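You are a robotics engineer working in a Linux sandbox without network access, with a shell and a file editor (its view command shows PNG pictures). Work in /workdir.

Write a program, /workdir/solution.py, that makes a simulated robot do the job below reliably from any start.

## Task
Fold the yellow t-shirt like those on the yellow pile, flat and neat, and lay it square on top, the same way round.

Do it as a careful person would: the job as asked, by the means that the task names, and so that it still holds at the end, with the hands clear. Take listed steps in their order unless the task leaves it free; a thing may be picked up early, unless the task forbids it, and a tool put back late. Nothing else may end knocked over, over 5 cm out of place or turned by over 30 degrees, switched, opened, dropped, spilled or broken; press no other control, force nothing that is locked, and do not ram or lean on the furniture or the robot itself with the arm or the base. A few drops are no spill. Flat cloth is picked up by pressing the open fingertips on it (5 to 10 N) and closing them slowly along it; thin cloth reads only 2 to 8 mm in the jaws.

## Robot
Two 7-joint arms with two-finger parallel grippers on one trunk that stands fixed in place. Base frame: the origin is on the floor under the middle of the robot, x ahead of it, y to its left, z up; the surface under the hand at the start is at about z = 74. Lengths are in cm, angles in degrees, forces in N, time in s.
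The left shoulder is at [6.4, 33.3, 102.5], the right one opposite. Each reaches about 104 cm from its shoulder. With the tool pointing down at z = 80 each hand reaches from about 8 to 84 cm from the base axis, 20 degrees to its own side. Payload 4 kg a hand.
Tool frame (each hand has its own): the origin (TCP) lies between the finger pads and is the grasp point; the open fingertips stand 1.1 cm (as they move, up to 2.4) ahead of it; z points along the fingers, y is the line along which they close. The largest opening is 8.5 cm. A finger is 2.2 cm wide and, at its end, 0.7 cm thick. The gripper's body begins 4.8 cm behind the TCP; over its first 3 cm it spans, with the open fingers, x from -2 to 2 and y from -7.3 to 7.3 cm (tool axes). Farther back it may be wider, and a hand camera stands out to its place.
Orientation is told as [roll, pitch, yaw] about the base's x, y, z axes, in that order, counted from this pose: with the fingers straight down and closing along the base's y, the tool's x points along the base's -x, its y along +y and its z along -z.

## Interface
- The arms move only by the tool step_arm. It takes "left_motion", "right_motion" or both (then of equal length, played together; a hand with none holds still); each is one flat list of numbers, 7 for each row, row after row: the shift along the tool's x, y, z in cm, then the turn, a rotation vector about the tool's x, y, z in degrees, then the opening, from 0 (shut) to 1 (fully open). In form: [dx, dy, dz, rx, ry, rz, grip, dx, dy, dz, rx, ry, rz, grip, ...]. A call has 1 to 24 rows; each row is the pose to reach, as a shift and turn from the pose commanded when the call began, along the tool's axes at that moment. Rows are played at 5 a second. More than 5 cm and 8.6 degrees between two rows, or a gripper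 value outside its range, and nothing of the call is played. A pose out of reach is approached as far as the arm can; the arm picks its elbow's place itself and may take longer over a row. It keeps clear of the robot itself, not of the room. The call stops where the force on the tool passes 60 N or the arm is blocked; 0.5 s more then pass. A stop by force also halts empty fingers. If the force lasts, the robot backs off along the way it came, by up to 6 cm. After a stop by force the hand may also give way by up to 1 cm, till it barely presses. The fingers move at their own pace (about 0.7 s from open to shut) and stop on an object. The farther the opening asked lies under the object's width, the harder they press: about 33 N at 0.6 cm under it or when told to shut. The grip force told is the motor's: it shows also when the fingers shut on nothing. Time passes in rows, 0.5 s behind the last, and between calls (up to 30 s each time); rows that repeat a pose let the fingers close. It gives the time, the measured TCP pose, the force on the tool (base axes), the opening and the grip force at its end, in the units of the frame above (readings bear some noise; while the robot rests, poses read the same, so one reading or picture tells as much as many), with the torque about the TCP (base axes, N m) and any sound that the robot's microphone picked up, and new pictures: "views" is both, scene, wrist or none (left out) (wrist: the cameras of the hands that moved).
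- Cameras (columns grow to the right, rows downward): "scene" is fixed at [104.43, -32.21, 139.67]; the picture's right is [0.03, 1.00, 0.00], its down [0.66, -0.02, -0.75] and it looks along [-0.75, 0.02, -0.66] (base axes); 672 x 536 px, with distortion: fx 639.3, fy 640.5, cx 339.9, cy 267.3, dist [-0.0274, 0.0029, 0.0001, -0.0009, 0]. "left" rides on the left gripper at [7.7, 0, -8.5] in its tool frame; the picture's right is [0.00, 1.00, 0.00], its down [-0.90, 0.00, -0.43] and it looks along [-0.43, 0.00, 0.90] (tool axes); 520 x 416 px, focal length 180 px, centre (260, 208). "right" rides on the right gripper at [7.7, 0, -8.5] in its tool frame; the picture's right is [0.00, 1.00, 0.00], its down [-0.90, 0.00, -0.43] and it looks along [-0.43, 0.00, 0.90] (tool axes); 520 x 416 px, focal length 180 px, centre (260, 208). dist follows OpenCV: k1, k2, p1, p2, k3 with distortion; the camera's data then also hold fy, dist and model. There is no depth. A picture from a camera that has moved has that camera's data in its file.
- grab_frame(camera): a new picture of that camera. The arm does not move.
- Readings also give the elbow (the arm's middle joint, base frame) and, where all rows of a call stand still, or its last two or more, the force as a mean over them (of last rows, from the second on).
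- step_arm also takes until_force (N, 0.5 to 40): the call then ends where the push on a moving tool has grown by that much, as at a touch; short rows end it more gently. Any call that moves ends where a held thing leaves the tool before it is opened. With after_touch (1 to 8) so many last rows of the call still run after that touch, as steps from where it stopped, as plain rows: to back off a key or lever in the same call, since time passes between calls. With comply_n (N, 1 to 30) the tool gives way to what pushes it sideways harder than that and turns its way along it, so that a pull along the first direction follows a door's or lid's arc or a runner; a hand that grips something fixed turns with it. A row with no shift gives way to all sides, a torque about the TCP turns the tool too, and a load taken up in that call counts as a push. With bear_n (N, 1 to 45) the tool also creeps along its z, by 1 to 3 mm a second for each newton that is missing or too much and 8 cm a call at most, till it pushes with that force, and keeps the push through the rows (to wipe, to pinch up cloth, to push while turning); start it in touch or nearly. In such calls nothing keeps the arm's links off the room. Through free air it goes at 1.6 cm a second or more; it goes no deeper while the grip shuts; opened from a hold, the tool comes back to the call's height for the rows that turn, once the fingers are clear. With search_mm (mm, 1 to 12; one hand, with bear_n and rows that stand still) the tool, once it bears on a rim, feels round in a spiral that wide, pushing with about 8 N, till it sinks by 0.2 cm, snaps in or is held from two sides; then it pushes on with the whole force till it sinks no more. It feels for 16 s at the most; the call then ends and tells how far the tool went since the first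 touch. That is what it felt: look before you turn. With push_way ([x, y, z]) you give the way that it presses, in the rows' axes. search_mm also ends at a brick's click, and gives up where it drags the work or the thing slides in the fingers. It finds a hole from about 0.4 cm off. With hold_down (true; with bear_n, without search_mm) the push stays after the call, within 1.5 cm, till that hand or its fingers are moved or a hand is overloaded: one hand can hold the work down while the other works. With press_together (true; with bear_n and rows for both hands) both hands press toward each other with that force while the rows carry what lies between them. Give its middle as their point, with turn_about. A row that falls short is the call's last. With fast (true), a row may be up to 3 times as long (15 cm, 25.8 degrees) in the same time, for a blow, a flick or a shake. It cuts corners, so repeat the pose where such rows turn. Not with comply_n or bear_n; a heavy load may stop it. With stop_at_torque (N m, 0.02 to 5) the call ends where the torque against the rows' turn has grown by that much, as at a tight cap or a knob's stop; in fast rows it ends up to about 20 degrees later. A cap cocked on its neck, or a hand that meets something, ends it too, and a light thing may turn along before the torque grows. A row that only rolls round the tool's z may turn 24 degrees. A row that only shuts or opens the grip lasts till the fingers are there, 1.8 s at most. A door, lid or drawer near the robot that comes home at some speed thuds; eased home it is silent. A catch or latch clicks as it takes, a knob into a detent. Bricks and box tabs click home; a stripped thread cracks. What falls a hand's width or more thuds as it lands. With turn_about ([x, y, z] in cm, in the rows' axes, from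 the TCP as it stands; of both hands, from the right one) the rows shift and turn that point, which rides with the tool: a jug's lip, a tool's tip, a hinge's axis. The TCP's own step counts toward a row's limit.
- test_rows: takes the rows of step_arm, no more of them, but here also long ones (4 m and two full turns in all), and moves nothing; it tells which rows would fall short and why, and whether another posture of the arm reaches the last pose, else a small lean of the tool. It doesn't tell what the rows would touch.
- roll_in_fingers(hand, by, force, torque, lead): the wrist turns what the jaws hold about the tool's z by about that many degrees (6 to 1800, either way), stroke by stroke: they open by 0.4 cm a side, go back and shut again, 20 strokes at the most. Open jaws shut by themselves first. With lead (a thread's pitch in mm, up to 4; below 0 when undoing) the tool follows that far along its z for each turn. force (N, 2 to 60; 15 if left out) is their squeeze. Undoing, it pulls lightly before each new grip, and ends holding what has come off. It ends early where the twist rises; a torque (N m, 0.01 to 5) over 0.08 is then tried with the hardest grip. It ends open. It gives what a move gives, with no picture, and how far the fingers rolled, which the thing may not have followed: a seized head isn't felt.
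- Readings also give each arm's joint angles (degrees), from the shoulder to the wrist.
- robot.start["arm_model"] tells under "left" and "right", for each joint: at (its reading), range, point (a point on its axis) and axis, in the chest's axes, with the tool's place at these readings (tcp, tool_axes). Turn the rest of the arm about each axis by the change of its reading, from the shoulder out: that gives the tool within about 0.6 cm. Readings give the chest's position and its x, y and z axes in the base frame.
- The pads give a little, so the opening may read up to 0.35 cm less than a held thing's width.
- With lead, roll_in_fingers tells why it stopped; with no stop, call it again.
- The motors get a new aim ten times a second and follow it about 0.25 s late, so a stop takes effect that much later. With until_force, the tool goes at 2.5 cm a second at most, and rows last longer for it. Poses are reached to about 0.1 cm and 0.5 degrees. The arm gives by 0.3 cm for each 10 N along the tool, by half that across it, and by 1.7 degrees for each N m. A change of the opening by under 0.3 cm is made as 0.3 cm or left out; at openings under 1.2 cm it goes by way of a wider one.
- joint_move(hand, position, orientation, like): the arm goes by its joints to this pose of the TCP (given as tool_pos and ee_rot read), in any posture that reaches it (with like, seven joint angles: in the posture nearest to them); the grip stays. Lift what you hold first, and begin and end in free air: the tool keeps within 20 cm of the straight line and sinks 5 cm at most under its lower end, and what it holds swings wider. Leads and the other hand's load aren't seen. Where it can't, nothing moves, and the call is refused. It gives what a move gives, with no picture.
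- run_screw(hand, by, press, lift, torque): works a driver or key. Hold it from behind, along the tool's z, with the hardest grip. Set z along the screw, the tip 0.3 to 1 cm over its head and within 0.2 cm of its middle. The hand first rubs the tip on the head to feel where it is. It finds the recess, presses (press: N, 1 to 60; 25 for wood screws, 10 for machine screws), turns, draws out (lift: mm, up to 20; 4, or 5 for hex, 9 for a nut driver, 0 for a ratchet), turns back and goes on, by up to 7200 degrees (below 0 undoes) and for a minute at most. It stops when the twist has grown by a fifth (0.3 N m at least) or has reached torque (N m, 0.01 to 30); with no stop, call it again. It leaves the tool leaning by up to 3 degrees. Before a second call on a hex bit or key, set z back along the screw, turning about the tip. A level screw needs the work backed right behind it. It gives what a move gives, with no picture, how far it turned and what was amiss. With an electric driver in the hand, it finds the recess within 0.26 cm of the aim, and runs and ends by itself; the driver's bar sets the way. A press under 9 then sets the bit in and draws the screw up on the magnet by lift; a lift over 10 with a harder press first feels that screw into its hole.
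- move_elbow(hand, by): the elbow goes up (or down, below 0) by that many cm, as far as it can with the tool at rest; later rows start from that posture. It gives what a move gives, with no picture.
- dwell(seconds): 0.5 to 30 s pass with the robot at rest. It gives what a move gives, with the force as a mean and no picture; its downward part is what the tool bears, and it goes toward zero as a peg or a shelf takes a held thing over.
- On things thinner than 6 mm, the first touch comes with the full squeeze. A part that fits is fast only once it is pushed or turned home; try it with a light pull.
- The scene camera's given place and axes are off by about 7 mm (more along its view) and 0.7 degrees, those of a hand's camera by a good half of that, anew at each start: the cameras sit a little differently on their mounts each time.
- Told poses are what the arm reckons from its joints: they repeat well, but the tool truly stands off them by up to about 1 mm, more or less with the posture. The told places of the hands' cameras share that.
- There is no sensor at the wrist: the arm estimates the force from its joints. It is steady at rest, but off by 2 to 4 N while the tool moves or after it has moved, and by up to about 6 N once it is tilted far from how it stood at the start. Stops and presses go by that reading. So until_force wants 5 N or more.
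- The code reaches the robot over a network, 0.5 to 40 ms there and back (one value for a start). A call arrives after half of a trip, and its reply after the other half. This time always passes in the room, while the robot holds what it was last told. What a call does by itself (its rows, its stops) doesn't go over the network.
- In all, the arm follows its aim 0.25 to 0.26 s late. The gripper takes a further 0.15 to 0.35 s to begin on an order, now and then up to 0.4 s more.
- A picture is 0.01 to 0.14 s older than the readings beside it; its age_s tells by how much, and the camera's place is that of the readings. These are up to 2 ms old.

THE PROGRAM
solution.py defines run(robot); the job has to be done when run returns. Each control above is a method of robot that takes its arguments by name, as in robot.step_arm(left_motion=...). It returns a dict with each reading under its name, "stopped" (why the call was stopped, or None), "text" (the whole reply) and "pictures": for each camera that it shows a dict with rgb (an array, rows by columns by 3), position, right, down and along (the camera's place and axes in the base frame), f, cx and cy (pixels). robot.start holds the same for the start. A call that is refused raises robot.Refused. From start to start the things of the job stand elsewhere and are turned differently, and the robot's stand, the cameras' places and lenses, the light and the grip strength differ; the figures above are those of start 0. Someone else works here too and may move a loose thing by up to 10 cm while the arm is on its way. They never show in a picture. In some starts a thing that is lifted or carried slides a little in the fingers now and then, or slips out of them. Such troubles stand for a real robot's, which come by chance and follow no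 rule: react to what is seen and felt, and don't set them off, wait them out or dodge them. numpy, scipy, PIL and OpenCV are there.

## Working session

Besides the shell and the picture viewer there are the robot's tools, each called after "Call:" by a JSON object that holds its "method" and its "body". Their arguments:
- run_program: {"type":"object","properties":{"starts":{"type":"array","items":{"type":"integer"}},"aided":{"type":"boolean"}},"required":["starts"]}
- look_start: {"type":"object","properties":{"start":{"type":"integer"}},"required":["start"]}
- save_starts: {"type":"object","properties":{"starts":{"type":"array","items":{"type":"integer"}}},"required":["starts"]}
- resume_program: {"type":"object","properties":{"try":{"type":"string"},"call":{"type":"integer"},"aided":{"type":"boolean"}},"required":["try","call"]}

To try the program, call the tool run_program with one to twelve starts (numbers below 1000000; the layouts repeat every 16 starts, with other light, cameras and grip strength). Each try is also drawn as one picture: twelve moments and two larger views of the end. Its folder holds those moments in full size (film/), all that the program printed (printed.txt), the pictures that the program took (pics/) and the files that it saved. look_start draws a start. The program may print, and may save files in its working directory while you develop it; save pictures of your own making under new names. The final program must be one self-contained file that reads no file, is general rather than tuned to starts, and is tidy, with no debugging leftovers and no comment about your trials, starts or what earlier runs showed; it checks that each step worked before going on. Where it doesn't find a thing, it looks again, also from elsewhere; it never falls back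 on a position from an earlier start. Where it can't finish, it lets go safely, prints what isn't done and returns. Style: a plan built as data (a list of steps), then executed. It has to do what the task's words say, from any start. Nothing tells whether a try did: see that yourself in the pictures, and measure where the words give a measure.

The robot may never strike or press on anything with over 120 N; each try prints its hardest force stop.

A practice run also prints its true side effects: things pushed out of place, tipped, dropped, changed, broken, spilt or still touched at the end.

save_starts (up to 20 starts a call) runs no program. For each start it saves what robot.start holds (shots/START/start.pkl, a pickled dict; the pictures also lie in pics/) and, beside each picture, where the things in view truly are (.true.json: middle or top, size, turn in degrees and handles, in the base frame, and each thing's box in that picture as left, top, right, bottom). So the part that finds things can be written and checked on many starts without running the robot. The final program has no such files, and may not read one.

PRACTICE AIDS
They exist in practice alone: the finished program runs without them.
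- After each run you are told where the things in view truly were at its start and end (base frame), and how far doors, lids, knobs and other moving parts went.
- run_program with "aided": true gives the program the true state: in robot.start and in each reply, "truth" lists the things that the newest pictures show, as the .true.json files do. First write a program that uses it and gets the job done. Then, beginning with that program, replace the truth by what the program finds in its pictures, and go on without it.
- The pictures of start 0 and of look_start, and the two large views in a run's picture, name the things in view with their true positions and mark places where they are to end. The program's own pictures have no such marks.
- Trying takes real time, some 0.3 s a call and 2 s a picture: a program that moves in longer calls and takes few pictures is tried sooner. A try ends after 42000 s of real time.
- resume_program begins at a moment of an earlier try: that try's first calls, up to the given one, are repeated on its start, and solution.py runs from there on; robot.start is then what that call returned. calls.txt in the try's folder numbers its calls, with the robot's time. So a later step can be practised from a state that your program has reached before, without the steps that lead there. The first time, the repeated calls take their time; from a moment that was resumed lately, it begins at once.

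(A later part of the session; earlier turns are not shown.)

```bash
cd /workdir; sed -n 1,430p dev/d_job.py
```

```text
# ---------------------------------------------------------------- the table and what stands on it

CORNERS = np.array([(-1, -1), (1, -1), (1, 1), (-1, 1)])
HELD = 0.08                                     # the least opening that means cloth in the jaws
ROUNDING = np.array([0.45, 0.6])                # rounded edges make a pile look this much smaller on each side
PARKED = 2.0                                    # how near to its goal the pile is pushed


class Bench(Arms):
    """Looks at the table, and keeps track of its free room and of the pile."""

    def __init__(self, robot):
        super().__init__(robot)
        self.balance = {hand: Balance() for hand in HANDS}
        self.balance['scene'] = lambda shot: shot  #dev
        self.shots = [self.balance[hand](robot.start["pictures"][hand]) for hand in HANDS]
        self.into = self.edge = self.inside = self.room = None
        self.pile = self.home = self.half = self.top = None
        self.overlap = np.zeros(2)              # how far a shirt laid on the pile shifts the middle of its outline
        self.misses = 0

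    def picture(self, hand):
        return self.balance[hand](self.call("grab_frame", camera=hand)["pictures"][hand])

    def aside(self):
        """A shift of the viewpoint that changes with every fruitless look."""
        return way(137 * self.misses) * min(6 * self.misses, 14)

    def rest_pose(self, hand):
        heading = angle(self.into) + (20 if hand == "left" else -15)
        return above(SHOULDER[hand][:2] + 52 * way(heading), 32), tool(heading, 12), FULL_OPEN

    def look(self, place, height, hand="right"):
        """A hand's picture from over a place; the other hand, if it is empty, keeps out of it."""
        goals, idle = {hand: view_pose(hand, place, height)}, other(hand)
        if self.opening[idle] > 0 and apart(self.tip(idle), self.rest_pose(idle)[0]) > 3:
            goals[idle] = self.rest_pose(idle)
        self.travel(goals)
        return self.picture(hand)

    def map_table(self):
        green = table_seen(self.shots)
        cloth = np.any([sample_mask(shot, above(ROOM.xy, 0), is_cloth(shot)) for shot in self.shots], 0)
        self.inside = np.minimum(ROOM.depth(hull(largest(green))), ROOM.xy @ self.into - self.edge)
        self.room = ROOM.depth(~opened((self.inside > 1.5) & ~green & ~grown(cloth, 4), 3))
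        cv2.imwrite('map.png', np.dstack([np.clip(self.room * 20, 0, 255), np.clip(self.inside * 20, 0, 255), cloth * 255]).astype(np.uint8))  #dev

    def survey(self):
        seen = table_seen(self.shots[:2])
        if seen.sum() * ROOM.cell ** 2 < 300:
            self.go({hand: view_pose(hand, SHOULDER[hand][:2] + (50, 0) + self.aside(), 55) for hand in HANDS})
            self.shots[:2] = [self.picture(hand) for hand in HANDS]
            raise Setback("the table is not in view")
        self.into, near = front_edge(largest(seen))
        self.edge = near + 1.2                  # the table's green front face makes its edge look nearer
        goals = {}
        for hand, x, y, height in (("left", -18, 25, 46), ("right", -20, 29, 54)):
            foot = SHOULDER[hand][:2] + self.into * (self.edge - SHOULDER[hand][:2] @ self.into)
            goals[hand] = view_pose(hand, Frame(foot, self.into).at(x, y) + self.aside(), height)
        self.go({hand: self.unwinding(hand, goals[hand]) for hand in HANDS}, goals, fast=True)
        self.shots += [self.picture(hand) for hand in HANDS]
        self.straighten(HANDS)
        self.map_table()

    def back_off(self, shift):
        with suppress(Setback):                 # losing touch may end this move early
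            self.go({"right": (self.tip("right") + shift,), "rows": 2})

    def pile_gap(self, xy, pile=None):
        """Distance from the pile, whose shirts do not lie quite flush."""
        x, y = (pile or self.pile).own(xy)
        return np.maximum(np.abs(x) - self.half[0] - 0.5, np.abs(y - 0.6) - self.half[1] - 0.6)

    def free(self, xy):
        return np.minimum(ROOM.read(self.room, xy), self.pile_gap(xy))

    def shirt_view(self, shot, place, radius=42, height=0.4):
        """The cloth on the table, without the pile."""
        eye = np.array(shot["position"])

        def allowed(level):
            sights = [eye + (level - eye) * (TABLE_Z + z - eye[2]) / (level[..., 2:] - eye[2])
                      for z in np.linspace(0, self.top, 4)]
            return (ROOM.read(self.inside, level[..., :2]) > -2) & (self.pile_gap(np.array(sights)[..., :2]) > 0.5).all(0)

        return View(shot, place, height, radius, allowed)

    def pile_view(self, shot, place, height):
        return View(shot, place, height, 22, lambda level: apart(level[..., :2], place) < 21)

    def find_pile(self):
        """Knows the pile by its print and outline, and feels how high it is."""
        fits, level = [], 5
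        for shot in self.shots[-2:]:
            brown = sample_mask(shot, above(ROOM.xy, level), is_print(shot)) & (self.inside > 0)
            count, patches = cv2.connectedComponents(opened(brown, 2).astype(np.uint8))
            for patch in range(1, count):
                with suppress(Setback):
                    fits.append(self.pile_view(shot, ROOM.xy[patches == patch].mean(0), level).fit_folded())
        frame, size, misfit = min(fits, key=lambda fit: fit[2], default=(None, None, np.inf))
        log('   pile candidates', [(r1(f[0].origin), r1(f[1]), round(f[2], 2)) for f in fits])  #dev
        if misfit > 2.5:
            self.misses += 1
            raise Setback("no pile is in view")
        middle = frame.at(0, size[1] / 2)
        self.travel({"right": (above(middle, 17), tool(bearing("right", middle)), 3), "left": self.rest_pose("left")})
        self.go({"right": (above(middle, 11),)})
        touched = self.go({"right": (above(middle, 1),), "step": 0.5}, until_force=6)
        self.top = self.tip("right")[2] - TABLE_Z
        self.go({"right": (self.tip("right") + 5 * UP,)})
        if not touched or self.top > 10:
            raise Setback("the pile's top was not felt")
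        self.half = None
        self.measure_pile(Frame(middle, frame.up))
        self.home = self.pile

    def measure_pile(self, expected):
        """Finds the pile's middle and axes near the expected ones; the first time, also its size."""
        for attempt in range(3):
            place = expected.origin + 5 * attempt * way(120 * attempt)
            shot = self.look(place, self.top + 34 + 5 * attempt)
            with suppress(Setback):
                view = self.pile_view(shot, place, self.top - 1)
                if self.half is None:
                    frame, size, misfit = view.fit_folded()
                else:
                    size = 2 * (self.half - ROUNDING)
                    frame, _, misfit = view.fit(lambda: folded_shape(*size), Frame(expected.at(0, -self.half[1]), expected.up), most=4)
                    misfit = np.median(np.abs(misfit))
                view.draw(f'v{self.calls:03d}_pile', frame, folded_shape(*size))  #dev
                if misfit < 1.5:
                    self.half = size / 2 + ROUNDING
                    self.pile = Frame(frame.at(*((0, size[1] / 2 + 0.45) - self.overlap)), frame.up)
                    log(f'[{self.calls}] t={self.state["clock"]} pile', r1(self.pile.origin), round(angle(frame.up), 1), 'expected', r1(expected.origin), 'size', r1(size), 'misfit', round(misfit, 2), 'top', round(self.top, 2), 'truth', [(t['centre'], wrap(t['yaw'] + 90)) for k, t in self.truths.items() if k != 'shirt'])  #dev
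                    return shot
        raise Setback("the pile is not where it was expected")

    def pushing_side(self, centre, stroke):
        """The normal of the face that a stroke pushes on, and the point beside it where the fingers go down."""
        axis = int(abs(stroke @ self.pile.up) > abs(stroke @ self.pile.right))
        ahead = (self.pile.right, self.pile.up)[axis]
        ahead = ahead * np.sign(stroke @ ahead)
        return ahead, centre - ahead * (self.half[axis] + 3.3)

    def first_stroke(self, goal, room):
        """A push along one of the pile's axes, aslant only as far as friction allows, in the roomier order."""
        x, y = self.pile.own(goal)

        def cost(centre, end):
            if apart(centre, end) < PARKED:
                return 0
            start = self.pushing_side(centre, end - centre)[1]
            corners = Frame(end, self.pile.up).at(*(CORNERS * self.half).T)
            return (5 + over(11 - ROOM.read(room, start)) ** 2 / 8 + over(27 - apart(start, SHOULDER["right"][:2])) ** 2 / 8
                    + (over(2 - ROOM.read(room, corners)) ** 2 + over(-4 - ROOM.read(self.inside, corners)) ** 2).sum())

        stops = [self.pile.at(np.clip(x, -abs(y) / 5, abs(y) / 5), y), self.pile.at(x, np.clip(y, -abs(x) / 5, abs(x) / 5))]
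        least = min(3, max(apart(stop, self.pile.origin) for stop in stops))
        stops = [stop for stop in stops if apart(stop, self.pile.origin) >= least]
        return min(stops, key=lambda stop: cost(self.pile.origin, stop) + cost(stop, goal)) - self.pile.origin

    @staticmethod
    def pushing_pose(place, ahead, backward):
        """Both fingertips stand at the lowest shirt; close to the shoulder the hand rolls aside, and one pushes."""
        choices = tool(angle(ahead), 10, np.array(sorted(range(-40, 41, 5), key=abs)))
        axes = choices[np.argmin(over(strain("right", above(place, 1.3), choices[..., 2]) + 0.3))]
        if backward or abs(axes[2, 1]) < 0.2:
            return above(place, 1.3), tool(angle(-ahead)) if backward else axes, 4.5
        return above(place + 1.6 * np.sign(axes[2, 1]) * axes[:2, 1], 0.5 + sag(axes)), axes, 2.5

    def push_pile(self, stroke):
        """Slides the pile with the fingertips on its lowest shirt."""
        ahead, start = self.pushing_side(self.pile.origin, stroke)
        backward = abs(wrap(angle(ahead) - bearing("right", start))) > 125
        for extra in (0, 2.5):
            tip, axes, opening = self.pushing_pose(start - extra * ahead, ahead, backward)
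            log('   push', r1(self.pile.own(self.pile.origin + stroke)), 'from', r1(start), 'roll', round(np.degrees(np.arcsin(axes[2, 1]))), 'lean', round(np.degrees(np.arcsin(axes[2, 0]))))  #dev
            self.travel({"right": (above(tip[:2], self.top + 13), axes, opening)})
            self.go({"right": (above(tip[:2], self.top + 3), axes)})
            self.go({"right": (tip, axes), "step": 0.5}, until_force=8)
            raised = self.tip("right")[2] - tip[2]
            if raised < 0.7:
                break
        else:
            raise Setback("there is no room for the fingers beside the pile")
        poses = [self.pushing_pose(start + 2.5 * ahead + share * stroke, ahead, backward) for share in (0, 0.3, 0.6, 1)]
        blocked = self.go(*[{"right": (tip + raised * UP, *rest), "step": 0.5} for tip, *rest in poses], until_force=20)
        self.show(f'pushed, blocked {blocked}'); self.picture('scene')  #dev
        reached = self.tip("right")
        self.back_off(np.r_[-2 * ahead, 1])
        self.measure_pile(Frame(self.pile.origin + stroke + (reached - poses[-1][0])[:2], self.pile.up))
        if blocked:
            raise Setback("the pile does not slide")

    def move_pile(self, goal, shirt=None, near=PARKED):
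        """Slides the pile to a place, keeping clear of the shirt in a view."""
        room = self.room if shirt is None else np.minimum(self.room, 4 - shirt.grid.read(shirt.depth, ROOM.xy))
        for _ in range(6):
            if apart(self.pile.origin, goal) < near:
                return
            self.push_pile(self.first_stroke(goal, room))
        raise Setback("the pile does not go where it is pushed")

    def return_pile(self):
        self.move_pile(self.home.origin, near=3)
        if abs(wrap(angle(self.pile.up) - angle(self.home.up))) > 25:
            print("The pile stands turned against how it stood.")


# ---------------------------------------------------------------- handling cloth

@dataclass
class Grip:
    """A place to pinch, and the direction from the cloth's edge inward."""
    place: np.ndarray
    inward: np.ndarray
    headings: tuple = ()                        # where the hand may face; if given, only the outer finger gathers
    opening: float = 3.2
    least: float = 0.17                         # the opening that means a good hold


def facing(direction):
    """The headings of a hand whose jaws close across this direction."""
    return angle(direction), angle(-direction)


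def ramp(drop, drag):
    """The way (distance from its end, height) along which cloth that hangs down by `drop` is laid and dragged."""
    return [(drop + drag, drop + 3), (drop - 3, drop - 4)]


class Hands(Bench):
    """Pinches, lays and lets go of cloth."""

    def __init__(self, robot):
        super().__init__(robot)
        self.taken = {}                         # each hand's pose just after its last pinch

    def holding(self):
        return [hand for hand in HANDS if self.opening[hand] == 0 and HELD <= self.width(hand) < 1.5]

    def check_hold(self, hands):
        if not set(hands) <= set(self.holding()):
            raise Setback("the cloth has slipped from the fingers")

    def press_and_shut(self, low, shifts, clear, press):
        self.go({hand: (low[hand] + clear * UP,) for hand in low})
        before = {hand: self.push(hand) for hand in low}
        self.go({"step": 0.5, **{hand: (low[hand] - 0.9 * UP,) for hand in low}}, until_force=6)

        def deeper(hand, least):
            return self.tip(hand) - UP * np.clip((press - self.push(hand) + before[hand]) / 18, least, 0.5)

        touch = {h: (round(float(self.tip(h)[2] - low[h][2]), 2), self.push(h)) for h in low}  #dev
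        self.go({hand: (deeper(hand, 0.15) - 0.2 * abs(self.axes(hand)[2, 0]) * UP,) for hand in low})
        mid = {h: self.push(h) for h in low}  #dev
        deep = {hand: deeper(hand, 0) for hand in low}
        self.go({hand: (deep[hand],) for hand in low},
                {"rows": 3, **{hand: (deep[hand] + shifts[hand], None, 1.5) for hand in low}},
                {hand: (None, None, 0) for hand in low}, {hand: (deep[hand] + shifts[hand] + 2.5 * UP,) for hand in low})
        for h in low: log(f'   pinch {h} at {r1(low[h])} head {wrap(heading_of(self.axes(h))):.0f} lean {np.degrees(np.arcsin(self.axes(h)[2,0])):.0f} shift {np.linalg.norm(shifts[h]):.1f} touch {touch[h]} F {before[h]} {mid[h]} width {self.width(h)} t={self.state["clock"]}')  #dev

    def pinch(self, grips, rest=0.35, clear=1.0):
        """Pinches cloth that lies `rest` high and lifts it a little."""
        axes = self.stances({hand: above(grip.place, rest) for hand, grip in grips.items()},
                            {hand: grip.headings or [bearing(hand, grip.place)] for hand, grip in grips.items()}, PINCHING)
        shifts = {hand: axes[hand][:, 1] * (axes[hand][:2, 1] @ grip.inward) * bool(grip.headings) * grip.opening / 2
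                  for hand, grip in grips.items()}
        for attempt in range(3):
            low = {hand: above(grip.place + 0.5 * attempt * grip.inward, rest) + heel(axes[hand]) for hand, grip in grips.items()}
            if attempt == 0:
                self.travel({hand: (low[hand] + (clear + 1 + sag(axes[hand])) * UP - 6 * axes[hand][:, 2], axes[hand], grip.opening)
                             for hand, grip in grips.items()})
            else:
                self.go({hand: (low[hand] + clear * UP,) for hand in low},
                        {hand: (None, None, grip.opening) for hand, grip in grips.items()})
            self.press_and_shut(low, shifts, clear, 8 + attempt)
            self.taken.update({hand: (self.tip(hand), axes[hand]) for hand in grips})
            grips = {hand: grip for hand, grip in grips.items() if self.width(hand) < (grip.least if attempt < 2 else HELD)}
            if not grips:
                return
        raise Setback("the fingers found no hold")

    def tauten(self, most):
        """Draws the hands apart, to this span at most, until the cloth pulls, and eases off again."""
        def at(span):
            return {hand: (above(middle + sign * span / 2 * line, 11),) for hand, sign in zip(HANDS, (-1, 1))}

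        left, right = (self.tip(hand)[:2] for hand in HANDS)
        middle, line = (left + right) / 2, unit(right - left)
        self.go(at(self.span()))
        taut = self.go({"step": 0.3, **at(max(most, self.span() + 1))}, until_force=5)
        log(f'   tauten {apart(left, right):.1f} -> {self.span():.1f} of {most:.1f} taut {taut} F {self.state["left_force"]} {self.state["right_force"]} w {self.width("left")} {self.width("right")}')  #dev
        self.go(at(max(self.span() - 1 - 0.8 * taut, apart(left, right))))
        self.check_hold(HANDS)

    def lay(self, ends, trail, path, rest, manner, support=0.0, pace=3.5):
        """Hangs what both hands hold at the start of a path (see ramp) and lays it down along that,
        so that it trails from the hands, which come to `ends`, in the direction `trail`."""
        left, right = (self.tip(hand) for hand in HANDS)
        line = ends["right"] - ends["left"]
        turn = wrap(angle(line) - angle(right - left))
        low = self.stances({hand: above(ends[hand], support + rest) for hand in HANDS},
                           {hand: [heading_of(self.axes(hand)) + turn] for hand in HANDS}, manner)
        descent, high = [], low
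        for back, height in [(0, rest), (3, rest + 2)] + path[::-1]:
            tips = {hand: above(ends[hand] + trail * back, support + height + sag(low[hand]) * (height < 8)) for hand in HANDS}
            if height > 8:
                high = self.stances(tips, {hand: [heading_of(low[hand])] for hand in HANDS}, ALOFT, high)
            descent.insert(0, {"step": pace if back else pace / 2, **{hand: (tips[hand], high[hand]) for hand in HANDS}})
        start, goal, ascent = (left + right) / 2, (tips["left"] + tips["right"]) / 2, []
        for rise, share, step in ((0.45, 0.2, 4.5), (0.95, 0.55, 4.5), (1, 1, pace + 1)):
            centre = start + (goal - start) * (share, share, rise)
            span = np.linalg.norm(line) if share == 1 else min(self.span(), np.linalg.norm(line) - 0.8)
            half = np.r_[way(angle(line) - turn * (1 - share)) * span / 2, 0]
            ascent.append({"step": step, **{hand: (centre + sign * half, between(self.axes(hand), high[hand], share))
                                            for hand, sign in zip(HANDS, (-1, 1))}})
        for legs in filter(None, (ascent + [{"rows": round(11 / pace)}], descent[1:-3], descent[-3:])):
            self.go(*legs)
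            self.check_hold(HANDS)
            if support: self.picture('scene'); self.picture('left'); self.picture('right'); self.show('on pile')  #dev
            else: log('   F', self.state['left_force'], self.state['right_force'], 'w', self.width('left'), self.width('right'), 'span', round(self.span(), 1))  #dev
        self.show(f'laid, turn {turn:.0f}')  #dev

    def let_go(self, strokes, opening=3.2):
        """Opens, the finger on the cloth's side staying where it is, smooths the pinched edge by a stroke, and rises."""
        jaws = {hand: self.axes(hand)[:, 1] * (1, 1, 0) for hand in strokes}
        wide = {hand: self.tip(hand) + jaws[hand] * (jaws[hand][:2] @ unit(strokes[hand])) * opening / 2 for hand in strokes}
        ends = {hand: wide[hand] + np.r_[strokes[hand], 0.1] for hand in strokes}
        self.go({hand: (None, None, 1.4) for hand in strokes}, {"rows": 2, **{hand: (wide[hand], None, opening) for hand in strokes}},
                {"step": 1.5, **{hand: (ends[hand],) for hand in strokes}},
                {hand: (ends[hand] + 4 * UP - 3 * self.axes(hand)[:, 2],) for hand in strokes})


# ---------------------------------------------------------------- the job

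HALF = 23.3                                     # from the hem to where the sides are held for the cross fold
RIGHT, LEFT = 7.8, -6.9                         # the lines along which the halved shirt is held for its side folds
PATS = [(6.3, -5.5), (6.3, 4.5), (-6.3, 4.5), (-6.3, -5.5)]

# Parts of the shirt: how far from the hem they are held, how far apart at most, and what hangs lowest from them.
LEVEL = {"hem": 3.5, "shoulder": 39.0, "sleeve": 35.0}
WIDEST = {"hem": 30.5, "shoulder": 30.5, "sleeve": 42.0}
TAIL = {"hem": "sleeve", "waist": "sleeve", "sleeve": "hem", "shoulder": "hem", "neck": "hem", None: "hem"}

# Where the hands work on the shirt, in its axes: the left hand, the right hand, their height.
FLAT_STATIONS = [((-8.5, 36), (-2, -3), 0), ((-14, 1), (14, 1), 0), ((-14, 52), (14, 52), 44),
                 ((-13, 39), (13, 39), 0), ((-13, -9), (13, -9), 42), ((-14.5, HALF), (14.5, HALF), 0)]
DIAGONAL_STATIONS = [((22, 0), (-22, 0), 0), ((22, 34), (-22, 34), 30), ((22, 0), (12, 27), 0)]
HALVED_STATIONS = [((-14.5, HALF), (14.5, HALF), 0), ((-14.5, 48), (14.5, 48), 25),
                   ((RIGHT, HALF), (RIGHT, 41), 0), ((RIGHT, HALF), (RIGHT, 41), 20)]
PILE_STATIONS = [((RIGHT, -10), (RIGHT, 8), 8), ((LEFT, -10), (LEFT, 8), 6)]

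# Points of the shirt's right half, and the free room that the cloth or a hand needs there.
FLAT_ROOM = [(0, 0, 3), (BODY, 0, 3), (BODY, 15, 3), (22.5, 33, 1.5), (12, 42, 3), (0, LENGTH, 3), (4, 15, 3), (7, 29, 3),
             (14, 2, 7.5), (13, 39, 7.5), (10, 50, 0), (10, -6, 0)]
DIAGONAL_ROOM = [(23, 0, 8), (0, 0, 3), (0, 14, 3), (20, 14, 2), (10, 27, 6), (0, 28, 5)]
HALVED_ROOM = [(0, HALF - 3, 3), (BODY, HALF - 3, 2), (14.5, HALF, 7.5), (22.5, 33, 1), (8, 33, 3), (BODY, LENGTH, 3), (7, LENGTH, 7.5), (12, 49, 0)]


def cramping(frames, needs, room, most=np.inf):
    """A cost for shirts in these frames lacking the free room that they need."""
    return sum(over(min(need, most) - room(frames.at(sign * x, y))) ** 2 / 4 for x, y, need in needs for sign in (-1, 1))


def reaching(frames, stations):
    """A cost for the arms reaching the stations in these frames."""
    return sum(effort(hand, frames.at(*at), height) for *ats, height in stations for hand, at in zip(HANDS, ats))


def twisting(frames, stations):
    """A cost for the left hand not finding reach or room at the stations if it faces about along the frames' axis."""
    cost, up = 0, angle(frames.up)
    for left, right, height in stations:
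        left, right = above(frames.at(*left), height), above(frames.at(*right), height)
        axes = tool(up + wrap(bearing("left", left) - up).clip(-15, 15), np.arange(20, 51, 10)[:, None])
        gap = room_between(body("left", left, axes), body("right", right, tool(up)))
        cost = cost + (over(strain("left", left, axes[..., 2])) + over(7 - gap)).min(0) / 2
    return cost


def pushing(pile, ends):
    """A cost for pushing a pile to these places and back, which takes two strokes unless they lie along its axes."""
    x, y = np.abs(pile.own(ends))
    far, behind = np.hypot(x, y), ends + 16 * unit(ends - pile.origin)
    return (far > PARKED) * (1 + far / 20 + 0.7 * (np.minimum(x, y) > far / 5) + over(lean_needed("right", behind, 0) - 6) / 4)


class Job(Hands):
    """The steps of the plan."""

    def __init__(self, robot):
        super().__init__(robot)
        self.place = self.spot = self.parking = self.waiting = None
        self.shirt = self.view = self.edges = self.collar = self.diagonal = None
        self.parts = {}                         # what part of the shirt each hand took last
        self.lead = None, "neck"                # where to pick the shirt up (None: by its sharpest tip), and what part that is
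        self.holds = []                         # the parts by which it can be laid flatter, best first
        self.lays = 0                           # how often it has been laid so
        self.hem_next = False
        self.stacked = False                    # whether it may lie on the pile

    def rank(self, frames, stations, needs, cost, count):
        """The best frames to work in and their costs, by reach, by the room on the table and between the arms."""
        cost = (cost + reaching(frames, stations) / 3 + cramping(frames, needs, lambda xy: ROOM.read(self.room, xy))
                + 2 * cramping(frames, needs, lambda xy: ROOM.read(self.inside, xy), 3))
        best = np.argsort(cost)[:6 * count]
        frames, cost = Frame(frames.origin[best], frames.up[best]), cost[best]
        crowds = np.array([crowding(frames.at(*left), frames.at(*right), height) for left, right, height in stations])
        cost = cost + (crowds / 3 + 2 * over(crowds - 2)).sum(0)
        best = np.argsort(cost)[:count]
        return Frame(frames.origin[best], frames.up[best]), cost[best]

    def best_frame(self, frames, stations, needs, cost):
        frames, cost = self.rank(frames, stations, needs, cost + cramping(frames, needs, self.pile_gap), 50)
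        log(f'   best frame cost {cost.min():.1f}')  #dev
        return Frame(frames.origin[0], frames.up[0])

    def frames(self, y, turns):
        """Frames with the point (0, y) anywhere on the table's near part, their collars turned so far from straight in."""
        points = ROOM.xy[::4, ::4][(self.inside[::4, ::4] > 2) & (self.room[::4, ::4] > 3)]
        points = points[apart(points, SHOULDER["left"][:2]) < 110]
        ups = np.tile(way(angle(self.into) + turns), (len(points), 1))
        return Frame(np.repeat(points, len(turns), 0) - y * ups, ups)

    def pile_places(self):
        """Places to which the pile can be pushed, its own first, and their costs."""
        centres = ROOM.xy[::4, ::4][self.inside[::4, ::4] > 8]
```

```bash
cd /workdir; sed -n 430,850p dev/d_job.py
```

```text
        centres = ROOM.xy[::4, ::4][self.inside[::4, ::4] > 8]
        piles = Frame(np.r_[[self.pile.origin], centres[apart(centres, self.pile.origin) < 45]], self.pile.up)
        corners = np.array([piles.at(*corner) for corner in CORNERS * self.half])
        cost = (over(26 - apart(piles.at(0, -self.half[1] - 3.3), SHOULDER["right"][:2])) ** 2 / 12
                + over(14 - ROOM.read(self.inside, piles.origin)) ** 2 / 6 + (over(3 - ROOM.read(self.room, corners)) ** 2).sum(0))
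        return piles, np.r_[0, cost[1:]]

    def choose_places(self):
        """Chooses where the pile takes the shirt, where the shirt is spread, and where the pile waits meanwhile."""
        self.view = self.shirt_view(self.shots[-1], self.pile.origin + 25 * left_of(self.into), 60, 1.5)
        self.place = self.view.centre
        piles, cost = self.pile_places()
        trips = pushing(Frame(piles.origin[:, None], piles.up), piles.origin)
        beside = Frame(piles.origin + 35 * left_of(self.into) - 28 * self.into, self.into)
        onward = (trips + trips[0]) / 2 + (cost + reaching(piles, PILE_STATIONS) + twisting(piles, PILE_STATIONS)
                                           + cramping(beside, HALVED_ROOM, lambda xy: ROOM.read(self.room, xy)) / 4)
        spots, spot_cost = self.rank(self.frames(LENGTH / 2, np.arange(0, 151, 5)), FLAT_STATIONS, FLAT_ROOM, 0, 600)
        cost = (spot_cost[:, None] + cost + trips[0] + onward.min(1)
                + cramping(spots, FLAT_ROOM, lambda xy: self.pile_gap(xy[:, None], piles))
                + over(2 - self.pile_gap(self.view.rim[::6, None], piles).min(0)) ** 2 / 2 * (trips[0] > 0))
        spot, waiting = np.unravel_index(np.argmin(cost), cost.shape)
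        self.spot = Frame(spots.origin[spot], spots.up[spot])
        self.waiting, self.parking = piles.origin[[waiting, np.argmin(onward[waiting])]]
        log(f'   PLACES spot {self.uv(self.spot.at(0, 22))} up {wrap(angle(self.spot.up) - angle(self.into)):.0f} cost {spot_cost[spot]:.1f} {cost.min():.1f}; pile {self.uv(self.pile.origin)} up {wrap(angle(self.pile.up) - angle(self.into)):.0f} waits {self.uv(self.waiting)} parks {self.uv(self.parking)} own {r1(self.pile.own(self.parking))}')  #dev

    def uv(self, p): return r1([(p - SHOULDER["left"][:2]) @ -left_of(self.into), p @ self.into - self.edge])  #dev
  #dev
    def clear_place(self):
        self.move_pile(self.waiting, self.view)

    def look_at_shirt(self, height=52, level=0.4):
        self.view = self.shirt_view(self.look(self.place, height), self.place, height=level)
        return self.view

    def find_shirt(self):
        for attempt in range(5):
            place = self.place if attempt == 0 else self.spot.at(0, LENGTH / 2) + 20 * (attempt - 1) / 3 * way(120 * attempt)
            with suppress(Setback):
                view = self.shirt_view(self.look(place, 40 if attempt == 0 else 55), place, 60)
                self.place = view.centre
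                return view if apart(view.centre, place) < 8 else self.look_at_shirt(46)
        self.stacked = self.edges is not None
        raise Setback("the shirt is not on the table")

    def take(self, part, grips, **heights):
        self.parts.update(dict.fromkeys(grips, part))
        self.pinch(grips, **heights)

    def pick_up(self):
        """The right hand takes the shirt off the pile, or off the table."""
        stacked, self.stacked = self.stacked, False
        if stacked:
            self.travel({"left": self.rest_pose("left")})
            self.take(None, {"right": Grip(self.pile.at(4.5, 4), -self.pile.right, opening=3.0)}, rest=self.top + 1.5, clear=3.5)
            self.go({"right": (self.tip("right") + 25 * UP,)})
            return
        view, (place, part) = self.find_shirt(), self.lead
        scores = view.sharpness() if place is None else -apart(view.rim, place) / 20
        point, inward = view.grip(scores - over(effort("right", view.rim) - 2) / 10 - over(5 - self.free(view.rim)) / 30
                                  - over(1.5 - ROOM.read(self.inside, view.rim)))
        view.draw(f'v{self.calls:03d}_tip', self.spot, marks=[point]); self.tell(self.spot); log('   lead', part, place is not None)  #dev
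        self.take(part, {"right": Grip(point + 1.8 * inward, inward, opening=3.5)}, clear=2.5)

    def draw_out(self, tries=4):
        """Hangs the shirt from one hand and draws it out on the table; the other hand takes its far end.
        Unless the hands then hold the ends of a diagonal, the same is done again from that end."""
        if not tries:
            raise Setback("the shirt does not hang out to its length")
        holder = self.holding()[0]
        taker, part = other(holder), self.parts[holder]
        first, last = (self.spot.at(-10, 47), self.spot.at(-2, -3))[::1 if holder == "right" else -1]
        top, tail = above(first, 52), first + 0.22 * (last - first)
        self.place, self.lead, self.lays = self.spot.at(0, LENGTH / 2), (None, None), 0
        self.stacked, self.overlap = False, np.zeros(2)
        self.go({holder: (above(self.tip(holder)[:2], np.clip(self.tip(holder)[2] - TABLE_Z + 14, 0, 52)),)},
                {holder: (top, tool(bearing(holder, top)))}, {"rows": 2}, {holder: (above(last, 11), tool(bearing(holder, last)))})
        self.check_hold([holder])
        self.show(f'drawn out by {holder} {part}')  #dev
        self.travel({taker: view_pose(taker, tail, 30)})
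        view = self.shirt_view(self.picture(taker), tail, 36)
        point, inward = view.grip(apart(view.rim, last) - over(effort(taker, view.rim) - 3) - 5 * over(0.5 - ROOM.read(self.inside, view.rim)))
        view.draw(f'v{self.calls:03d}_tail', self.spot, marks=[point]); self.tell(self.spot)  #dev
        if effort(taker, point) > 50:
            raise Setback("the shirt's far end is out of reach")
        bundled = apart(point, last) < max(29, apart(view.rim, last).max() - 5)
        again = bundled or part not in ("neck", "sleeve", "hem")
        log('   tail', round(apart(point, last), 1), again)  #dev
        if again:
            self.clear([holder])
        self.take(None if bundled else TAIL[part], {taker: Grip(point + 1.8 * inward, inward, opening=3.5)})
        if again:
            self.draw_out(tries - 1)

    def lay_diagonal(self):
        """Lays the shirt down by its diagonal, and the right hand lets go."""
        self.tauten(min(self.span() + 8, 45))
        x, y, turn = (a.ravel() for a in np.meshgrid(np.arange(-14, 23, 3), np.arange(14, 48, 3), np.arange(-70, 31, 10)))
        self.diagonal = frame = self.best_frame(Frame(self.spot.at(x, y), way(angle(-self.spot.up) + turn)), DIAGONAL_STATIONS,
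                                                DIAGONAL_ROOM, np.hypot(x - 10, y - 26) / 15 + np.abs(turn + 20) / 30)
        ends = {"left": frame.at(self.span() / 2, 0), "right": frame.at(-self.span() / 2, 0)}
        self.lay(ends, frame.up, ramp(27, 7), 1.3, LOOSE)
        self.let_go({"right": -frame.up})
        self.place, self.lead = frame.at(4, 15), (ends["right"], self.parts["right"])

    def open_out(self):
        """Takes the rim that lies farthest from the diagonal, and lays the shirt by that and by what the left hand holds.
        Where the diagonal ends at the neck, these are the corners of the hem."""
        frame, held, by_neck = self.diagonal, self.tip("left")[:2], self.parts["right"] == "neck"
        view = self.look_at_shirt(44)
        x, y = frame.own(view.rim)
        point, inward = view.grip(0.94 * y + 0.34 * x - 9 * over(apart(view.rim, held) - 34) - over(effort("right", view.rim) - 3))
        view.draw(f'v{self.calls:03d}_corner', self.spot, marks=[point]); self.tell(self.spot); log('   corner', by_neck, r1(frame.own(point)), round(apart(point, held), 1), 'effort', round(effort('right', point), 1), 'area', round(view.area(view.mask)))  #dev
        self.hem_next = not by_neck
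        if not by_neck and view.area(view.mask) > 950:
            return self.clear(["left"])
        if apart(point, held) < 16.5 or frame.own(point)[1] < 12 or ROOM.read(self.inside, point) < 0:
            raise Setback("no second corner shows")
        self.take("hem" if by_neck else None, {"right": Grip(point + 2 * inward, inward, opening=3.5)})
        self.lay_flat("hem")

    def lay_flat(self, part):
        """Lays the shirt, held by its hem or by its top, on the working place."""
        self.tauten(max(WIDEST[part], self.span() + 3.5))
        y, half = LEVEL[part], self.span() / 2
        trail = self.spot.up if part == "hem" else -self.spot.up
        self.place = self.spot.at(0, LENGTH / 2)
        self.lay({"left": self.spot.at(-half, y), "right": self.spot.at(half, y)}, trail, ramp(max(y + 1.7, LENGTH - y), 8), 0.9, LOOSE)
        self.let_go({hand: -1.5 * trail for hand in HANDS})

    def end_grips(self, part):
        """Grips on the corners of the hem, the shoulders or the sleeves, and a cost for laying the shirt by them."""
        view, grips = self.view, {}
        x, y = self.shirt.own(view.rim)
        for hand, side in zip(HANDS, (-x, x)):
            scores = {"hem": np.minimum(side, BODY + 2) - y, "shoulder": side + 0.75 * y - 3 * over(side - 14.5),
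                      "sleeve": side - 0.3 * np.abs(y - 33) - over(26 - y)}[part]
            point, inward = view.grip(scores - 9 * over(1 - ROOM.read(self.inside, view.rim)))
            grips[hand] = Grip(point + 2.3 * inward, inward, facing(self.shirt.right), 3.0)
        left, right = (grips[hand].place for hand in HANDS)
        return grips, (effort("left", left) / 3 + effort("right", right) / 3 + 3 * max(crowding(left, right, height) for height in (0, 11))
                       + over(20 - apart(left, right)) + over(abs(wrap(angle(right - left) - angle(self.spot.right))) - 110))

    def lies_flat(self, misfit, slack):
        """Whether the shirt lies spread and face up."""
        view, upper = self.view, flat_shape()[1] > 15
        log(f'[{self.calls}] t={self.state["clock"]} FLAT top {np.abs(misfit[upper]).mean():.2f} max {np.abs(misfit[upper]).max():.1f} low {np.abs(misfit[~upper]).mean():.2f} wrinkles {view.wrinkles(self.shirt, 2 * BODY, 20, 39):.2f} area {view.area(view.mask):.0f} print {view.area(view.print):.0f} at {r1(self.shirt.own(view.emblem))} collar {view.collar(self.shirt)} middle {r1(self.spot.own(self.shirt.at(0, 22)))} turn {wrap(angle(self.shirt.up) - angle(self.spot.up)):.0f} slack {slack:.2f}'); view.draw(f'v{self.calls:03d}_flat', self.shirt, flat_shape()); self.tell(self.shirt)  #dev
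        return view.area(view.print) > 76 and abs(wrap(angle(self.shirt.up) - angle(self.spot.up))) < 45 and slack > max(
            np.abs(misfit[upper]).mean() / 0.45, np.abs(misfit[upper]).max() / 1.3, np.abs(misfit[~upper]).mean() / 0.9,
            apart(self.shirt.at(0, PRINT), view.emblem) / 1.3, view.wrinkles(self.shirt, 2 * BODY, 20, 39) / 0.2)

    def see_open(self):
        """Looks whether the shirt lies flat, and if not, by what it can be laid flatter or else picked up."""
        view, self.holds = self.look_at_shirt(), []
        self.shirt, misfit = view.fit_spread(self.spot.up)
        self.place, area = view.centre, view.area(view.mask)
        self.lead = (self.shirt.at(6.5 if view.face_up else -6.5, 43), "neck") if area > 880 else (None, None)
        if self.lies_flat(misfit, 1 + 0.15 * self.lays):
            return
        if area < 880 or area > 1100 and not view.face_up:
            raise Setback("the shirt does not lie open and face up")
        left, right = (grip.place for grip in self.end_grips("shoulder")[0].values())
        top = "shoulder" if apart(left, right) > (20 if self.lays == 0 else 22) else "sleeve"
        parts = ("hem", top) if self.hem_next else (top, "hem")
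        self.holds = [part for part in parts[:1 if self.lays else 2] if self.end_grips(part)[1] < 9]
        log('   holds', [(p, round(self.end_grips(p)[1], 1), r1([self.shirt.own(g.place) for g in self.end_grips(p)[0].values()])) for p in parts])  #dev
        if not self.holds or self.lays >= 6:
            raise Setback("the shirt does not come to lie flat")

    def spread(self):
        """Lays the shirt by its top and its hem in turn until it lies flat.
        Only a wide hold at the top brings the side seams to its edges."""
        while self.holds:
            if self.state["clock"] > V['stop']: raise Setback('cut')  #dev
            part, self.lays = self.holds[0], self.lays + 1
            self.take(part, self.end_grips(part)[0])
            self.lay_flat(part)
            self.hem_next = part != "hem" and self.span() > 25
            self.see_open()

    def halved_place(self):
        """Where the halved shirt is to lie: clear of the pile, and turned so that the left hand twists little to and from there."""
        def twist(frame, *held):
            return angle(frame.up) - bearing("left", frame.at(*held))

        frames, parked = self.frames(33, np.arange(-30, 101, 5)), Frame(self.parking, self.pile.up)
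        cost = (cramping(frames, HALVED_ROOM, lambda xy: self.pile_gap(xy, parked) - 2)
                + (wrap(twist(frames, -BODY, HALF) - twist(self.shirt, -BODY, HALF)) / 75) ** 2
                + (wrap(twist(frames, RIGHT, HALF) - twist(parked, RIGHT, -10)) / 45) ** 2
                + apart(frames.at(0, 33), self.place) / 40 + lean_needed("right", frames.at(RIGHT, 42), 0).clip(0) / 8)
        return self.best_frame(frames, HALVED_STATIONS, HALVED_ROOM, cost)

    def fold_half(self):
        """Hangs the shirt by the middles of its sides and lays it down, the hem's half underneath."""
        flat, self.shirt, self.hem_next = self.shirt, self.halved_place(), False
        middle = flat.at(0, flat.own(self.view.emblem)[1] - PRINT + HALF)
        headings = facing(way(angle(flat.right) - 0.35 * wrap(angle(self.shirt.up) - angle(flat.up))))
        log('   HALVED at', self.uv(self.shirt.at(0, 33)), 'up', round(wrap(angle(self.shirt.up) - angle(self.into))))  #dev
        self.take("waist", {hand: Grip(middle + out * (min(self.view.extent(middle, out), BODY + 1) - 1.7), -out, headings)
                            for hand, out in zip(HANDS, (-flat.right, flat.right))})
        half, trail = self.span() / 2 + 1, self.shirt.up
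        self.lay({"left": self.shirt.at(-half, HALF), "right": self.shirt.at(half, HALF)}, trail, ramp(HALF, 4), 1.1, LAYING)
        self.let_go({hand: -1.5 * trail for hand in HANDS})
        self.place = self.shirt.at(0, 33)

    def see_halved(self):
        """Finds the halved shirt's axes from its fold and its print. If it does not lie well, it is opened again by its sleeves."""
        view = self.look_at_shirt(40, 0.6)
        if view.area(view.print) < 50:
            raise Setback("the halved shirt does not show its print")
        fold, _, misfit = view.fit(lambda: both_sides(((1, 0), (13, 0), 6)), Frame(view.emblem - 4.5 * self.shirt.up, self.shirt.up))
        x, y = fold.own(view.grid.xy[view.print])
        self.shirt = shirt = Frame(fold.at(x.mean(), y.max() - EARS), fold.up)
        self.place, self.collar, near = shirt.at(0, 33), view.collar(shirt), EARS - y.max()
        far = [view.extent(shirt.at(at, 0), shirt.up) for at in (-13, LEFT, RIGHT, 13)]
        sides = [view.extent(shirt.at(0, near + 2), out) for out in (-shirt.right, shirt.right)]
        self.edges = near, max(LENGTH - 0.3, far[1], far[2])
        log(f'[{self.calls}] t={self.state["clock"]} HALVED near {near:.1f} far {r1(far)} sides {r1(sides)} crooked {np.abs(misfit).mean():.2f} wrinkles {view.wrinkles(shirt, 20, near + 1, 39):.2f} print {view.area(view.print):.0f} collar {self.collar}'); view.draw(f'v{self.calls:03d}_halved', shirt, flat_shape()); self.tell(shirt)  #dev
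        if (abs(near - 21.7) > 2.2 or min(far) < 38.5 or max(far) > LENGTH + 2.5 or min(sides) < BODY - 3
                or np.abs(misfit).mean() > 0.8 or view.wrinkles(shirt, 20, near + 1, 39) > 0.3):
            grips, cost = self.end_grips("sleeve")
            if cost < 9:
                self.take("sleeve", grips)
                self.lay_flat("sleeve")
            raise Setback("the halves did not lie neatly on each other")

    def fetch_pile(self):
        """Measures the pile anew, for someone may have moved it, and slides it into the reach of both hands."""
        before = self.pile
        self.measure_pile(before)
        if apart(self.pile.origin, before.origin) > 3:
            self.home = Frame(self.home.origin + self.pile.origin - before.origin, self.home.up)
        self.move_pile(self.parking, self.view, 3.5)

    def line_ends(self, left_x, right_x):
        """Both ends of a side fold's line: at the cross fold, and at the shoulder, where the hem lies underneath."""
        near = self.edges[0]
        return self.shirt.at(left_x, near + V['near']), self.shirt.at(right_x, min(2 * near - 1.8, 41.3))

    def take_halved(self):
        """Pinches the line of the right side fold through all layers."""
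        self.see_halved()
        shirt, (left, right) = self.shirt, self.line_ends(RIGHT, RIGHT + self.collar)
        planned = self.stances({hand: above(self.pile.at(*at), self.top + 2) for hand, at in zip(HANDS, PILE_STATIONS[0])},
                               {"left": facing(self.pile.up)[:1], "right": facing(self.pile.up)}, STACKING)
        headings = {hand: [heading_of(planned[hand]) + angle(right - left) - angle(self.pile.up)] for hand in HANDS}
        self.take("waist", {"left": Grip(left, shirt.up, headings["left"], 3.6, 0.27),
                            "right": Grip(right, -shirt.up, headings["right"], 4.0, 0.27)}, rest=0.6)
        self.parts["right"] = None

    def fold_right(self):
        """Lays the shirt on the pile from the left, so that its right side comes to lie under it."""
        levels = np.array([self.shirt.own(self.tip(hand)[:2])[1] for hand in HANDS]) - np.mean(self.edges)
        log('   held at', r1([self.shirt.own(self.tip(h)[:2]) for h in HANDS]), 'middle', round(np.mean(self.edges), 1))  #dev
        self.stacked = True
        self.lay({hand: self.pile.at(RIGHT - 0.8, y) for hand, y in zip(HANDS, levels)}, -self.pile.right,
                 [(27, 24), (19, 18)], 2.0, STACKING, self.top, 2.5)
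        self.let_go({hand: V['stroke'] * self.pile.right for hand in HANDS})

    def find_on_pile(self, view):
        """Finds the shirt's axes on the pile, and gives how far its print and collar lie from their places."""
        if not view.face_up:
            raise Setback("the shirt's print does not show on the pile")
        x, y = self.pile.own(view.grid.xy[view.print])
        self.shirt = Frame(self.pile.at(x.mean(), y.max() - EARS), self.pile.up)
        self.collar = view.collar(self.shirt)
        rx, ry = self.pile.own(view.rim); log(f'[{self.calls}] t={self.state["clock"]} ON PILE x {r1([rx.min(), rx.max()])} y {r1([ry.min(), ry.max()])} half {r1(self.half)} print off {x.mean():.1f} {y.max() - EARS + np.mean(self.edges):.1f} collar {x.mean() + self.collar:.1f} area {view.area(view.print):.0f} wrinkles {view.wrinkles(self.pile, 16, -10, 6):.2f} overlap {r1(self.overlap)}'); view.draw(f'v{self.calls:03d}_stacked', Frame(self.pile.at(0, -20), self.pile.up), (CORNERS * self.half + (0, 20)).T); self.picture('scene'); self.tell(self.pile); self.picture('left')  #dev
        return max(abs(x.mean()), abs(x.mean() + self.collar), abs(y.max() - EARS + np.mean(self.edges)))

    def check_right(self):
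        view = self.pile_view(self.look(self.pile.origin, self.top + 34), self.pile.origin, self.top + 1.2)
        if type(self.robot).__name__ == 'Mock': self.shirt = Frame(self.pile.at(0, -33), self.pile.up); return  #dev
        x = self.pile.own(view.rim)[0]
        if self.find_on_pile(view) > 3.5 or x.max() > self.half[0] + 3 or x.min() > -self.half[0] - 1.5:
            raise Setback("the shirt's face does not lie on the pile with its left side hanging over")

    def fold_left(self):
        """Pinches the line of the left side fold, raises it until that side hangs free, and lays it back."""
        pile, x = self.pile, LEFT + (V['open'] - 3) / 2 - self.pile.own(self.shirt.origin)[0]
        self.take(None, {hand: Grip(place, pile.right, facing(pile.up), V['open'], 0.27) for hand, place in zip(HANDS, self.line_ends(x, x))},
                  rest=self.top + 0.6, clear=2)
        log('   held at', r1([pile.own(self.tip(h)[:2]) for h in HANDS]))  #dev
        self.lay({hand: pile.at(LEFT + 0.8 + (V['open'] - 3) / 2, pile.own(self.tip(hand)[:2])[1]) for hand in HANDS}, pile.right,
                 V['path'], 2.0, STACKING, self.top, 2.5)
        self.let_go({hand: -V['stroke'] * pile.right for hand in HANDS})

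    def pat(self):
        """Pats the side folds flat, and feels that the shirt is there."""
        with suppress(Setback): self.check_stack()  #dev
        points, felt = [self.pile.at(*at) for at in PATS], []
        axes = self.stances({"right": above(points[1], self.top + 2)}, {"right": facing(self.pile.right)}, PINCHING)["right"]
        self.travel({"right": (above(points[0], self.top + 14), axes, 6.5), "left": self.rest_pose("left")})
        for point in points:
            self.go({"right": (above(self.tip("right")[:2], self.top + 7),)}, {"right": (above(point, self.top + 7),)},
                    {"right": (above(point, self.top + 4.5),)})
            self.go({"right": (above(point, self.top - 1),), "step": 0.5}, until_force=6)
            felt.append(self.tip("right")[2] + 0.55 - TABLE_Z - self.top)   # open fingers are a little shorter
            self.back_off(5 * UP)
        self.go({"right": (self.tip("right") + 4 * UP,)})
        log('   felt', r1(felt))  #dev
        self.stacked = max(felt) > 0.5
        if min(felt) < 0.3:
            raise Setback("the shirt does not cover the pile")

    def check_stack(self):
        pile, self.overlap = self.pile, np.zeros(2)
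        view = self.pile_view(self.measure_pile(pile), pile.origin, self.top + 2.5)
        self.overlap, self.pile = np.array(pile.own(self.pile.origin)), pile
        if type(self.robot).__name__ == 'Mock': return  #dev
        overhang = (np.abs(pile.own(view.rim)).max(1) - self.half).max()
        if self.find_on_pile(view) > 3 or overhang > 2.3 or view.wrinkles(pile, 16, -10, 6) > 0.45:
            raise Setback("the shirt does not lie neatly on the pile")

    def carrier(self, height):
        """A hand that holds the shirt above this height, by a known part if possible."""
        hands = [hand for hand in HANDS[::-1] if hand in self.holding() and self.tip(hand)[2] > TABLE_Z + height]
        return max(hands, key=lambda hand: self.parts[hand] is not None, default=None)

    def clear(self, hands):
        """Opens these hands and takes them out of the way."""
        shut = {hand: np.zeros(2) for hand in hands if self.opening[hand] == 0}
        if shut:
            self.let_go(shut)
        if self.into is not None:
            self.travel({hand: self.rest_pose(hand) for hand in hands})

    def recover(self, carrier):
        """After a setback: clears the hands, but for one that is to carry on with the shirt."""
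        back = {hand: self.taken[hand] for hand in self.holding()
                if hand in self.taken and 3 < apart(self.tip(hand), self.taken[hand][0]) < 22}
        if back and not carrier:
            with suppress(Setback):
                self.go(back)
        for _ in range(3):
            with suppress(Setback):
                self.straighten(HANDS, 45)
                return self.clear([hand for hand in HANDS if hand != carrier])

    def put_down(self, hand):
        """Lays down the shirt that hangs from a hand."""
        top, end = above(self.spot.at(-4, 42), 50), above(self.spot.at(-8, 10), 6)
        with suppress(Setback):
            self.go({hand: (above(self.tip(hand)[:2], 45),)}, {hand: (top, tool(bearing(hand, top)))}, {hand: (end, tool(bearing(hand, end)))})
        self.recover(None)


@dataclass
class Step:
    aim: str
    action: Callable
    fallback: str                               # the step to go back to when this one does not work out
    carry: float = 16                           # a hand that then holds the shirt higher than this draws it out anew


PLAN = [
    Step("map the table", Job.survey, "map the table"),
    Step("find the pile", Job.find_pile, "map the table"),
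    Step("choose the working place", Job.choose_places, "map the table"),
    Step("clear the working place", Job.clear_place, "clear the working place"),
    Step("pick up the shirt", Job.pick_up, "pick up the shirt"),
    Step("draw the shirt out", Job.draw_out, "pick up the shirt", carry=1),
    Step("lay the shirt by its diagonal", Job.lay_diagonal, "pick up the shirt", carry=0),
    Step("open the shirt out", Job.open_out, "pick up the shirt"),
    Step("see how the shirt lies", Job.see_open, "pick up the shirt"),
    Step("spread the shirt", Job.spread, "see how the shirt lies"),
    Step("fold the shirt in half", Job.fold_half, "see how the shirt lies"),
    Step("check the halved shirt", Job.see_halved, "see how the shirt lies"),
    Step("bring the pile in reach of both hands", Job.fetch_pile, "bring the pile in reach of both hands"),
    Step("take the halved shirt", Job.take_halved, "check the halved shirt"),
    Step("lay the shirt on the pile with its right side under", Job.fold_right, "check the first side fold", carry=12),
    Step("check the first side fold", Job.check_right, "clear the working place"),
    Step("fold the left side under", Job.fold_left, "check the first side fold", carry=np.inf),
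    Step("pat the shirt flat", Job.pat, "clear the working place"),
    Step("check the shirt on the pile", Job.check_stack, "clear the working place"),
    Step("put the pile back", Job.return_pile, "put the pile back"),
]
MOST_SETBACKS, MOST_SECONDS = 12, 700


def run(robot):
    variants(robot)  #dev
    job, aims = Job(robot), [step.aim for step in PLAN]
    at, failed = 0, []
    while at < len(PLAN):
        step = PLAN[at]
        log(f'== {step.aim} t={job.state["clock"]} call {job.calls}')  #dev
        if job.state['clock'] > V['stop'] + 25 * (at > 10) + 90 * (13 < at < 19) and at != 8: log('END (cut)'); return  #dev
        if at in (10, 13, 15): import pickle, zlib; open(f'state{job.calls}.z', 'wb').write(zlib.compress(pickle.dumps({k: ((v.origin, v.up, 'F') if isinstance(v, Frame) else v.astype(np.float16) if k in ('room', 'inside') else v) for k, v in vars(job).items() if k not in ('robot', 'shots', 'view', 'state')})))  #dev
        try:
            step.action(job)
            if at > 3: job.picture('scene')  #dev
            at += 1
        except (Setback, ValueError, IndexError, KeyError, TypeError) as trouble:
            if not isinstance(trouble, Setback): import traceback; log(traceback.format_exc())  #dev
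            print(f"Could not {step.aim}: {trouble}.")
            log('   SETBACK', trouble); job.show('setback'); job.picture('scene')  #dev
            if job.state['clock'] > V['stop']: log('END (cut)'); return  #dev
            failed.append(step.aim)
            spent = len(failed) > MOST_SETBACKS or job.state["clock"] > MOST_SECONDS
            carrier = job.carrier(step.carry)
            job.recover(carrier)
            if carrier and (spent or failed[-3:] == [step.aim] * 3):
                job.put_down(carrier)
                at = aims.index("pick up the shirt")
            else:
                at = aims.index("draw the shirt out" if carrier else step.fallback)
            if spent:
                at = min(at, aims.index(step.aim)) if carrier else aims.index(step.aim)
                break
    undone = aims[at:]
    if undone and job.home is not None:
        with suppress(Setback):
            job.return_pile()
            undone.pop()
    print("Not done: " + "; ".join(undone) + "." if undone else "The shirt lies folded on the pile.")
    log('END', job.state['clock'], undone)  #dev
```

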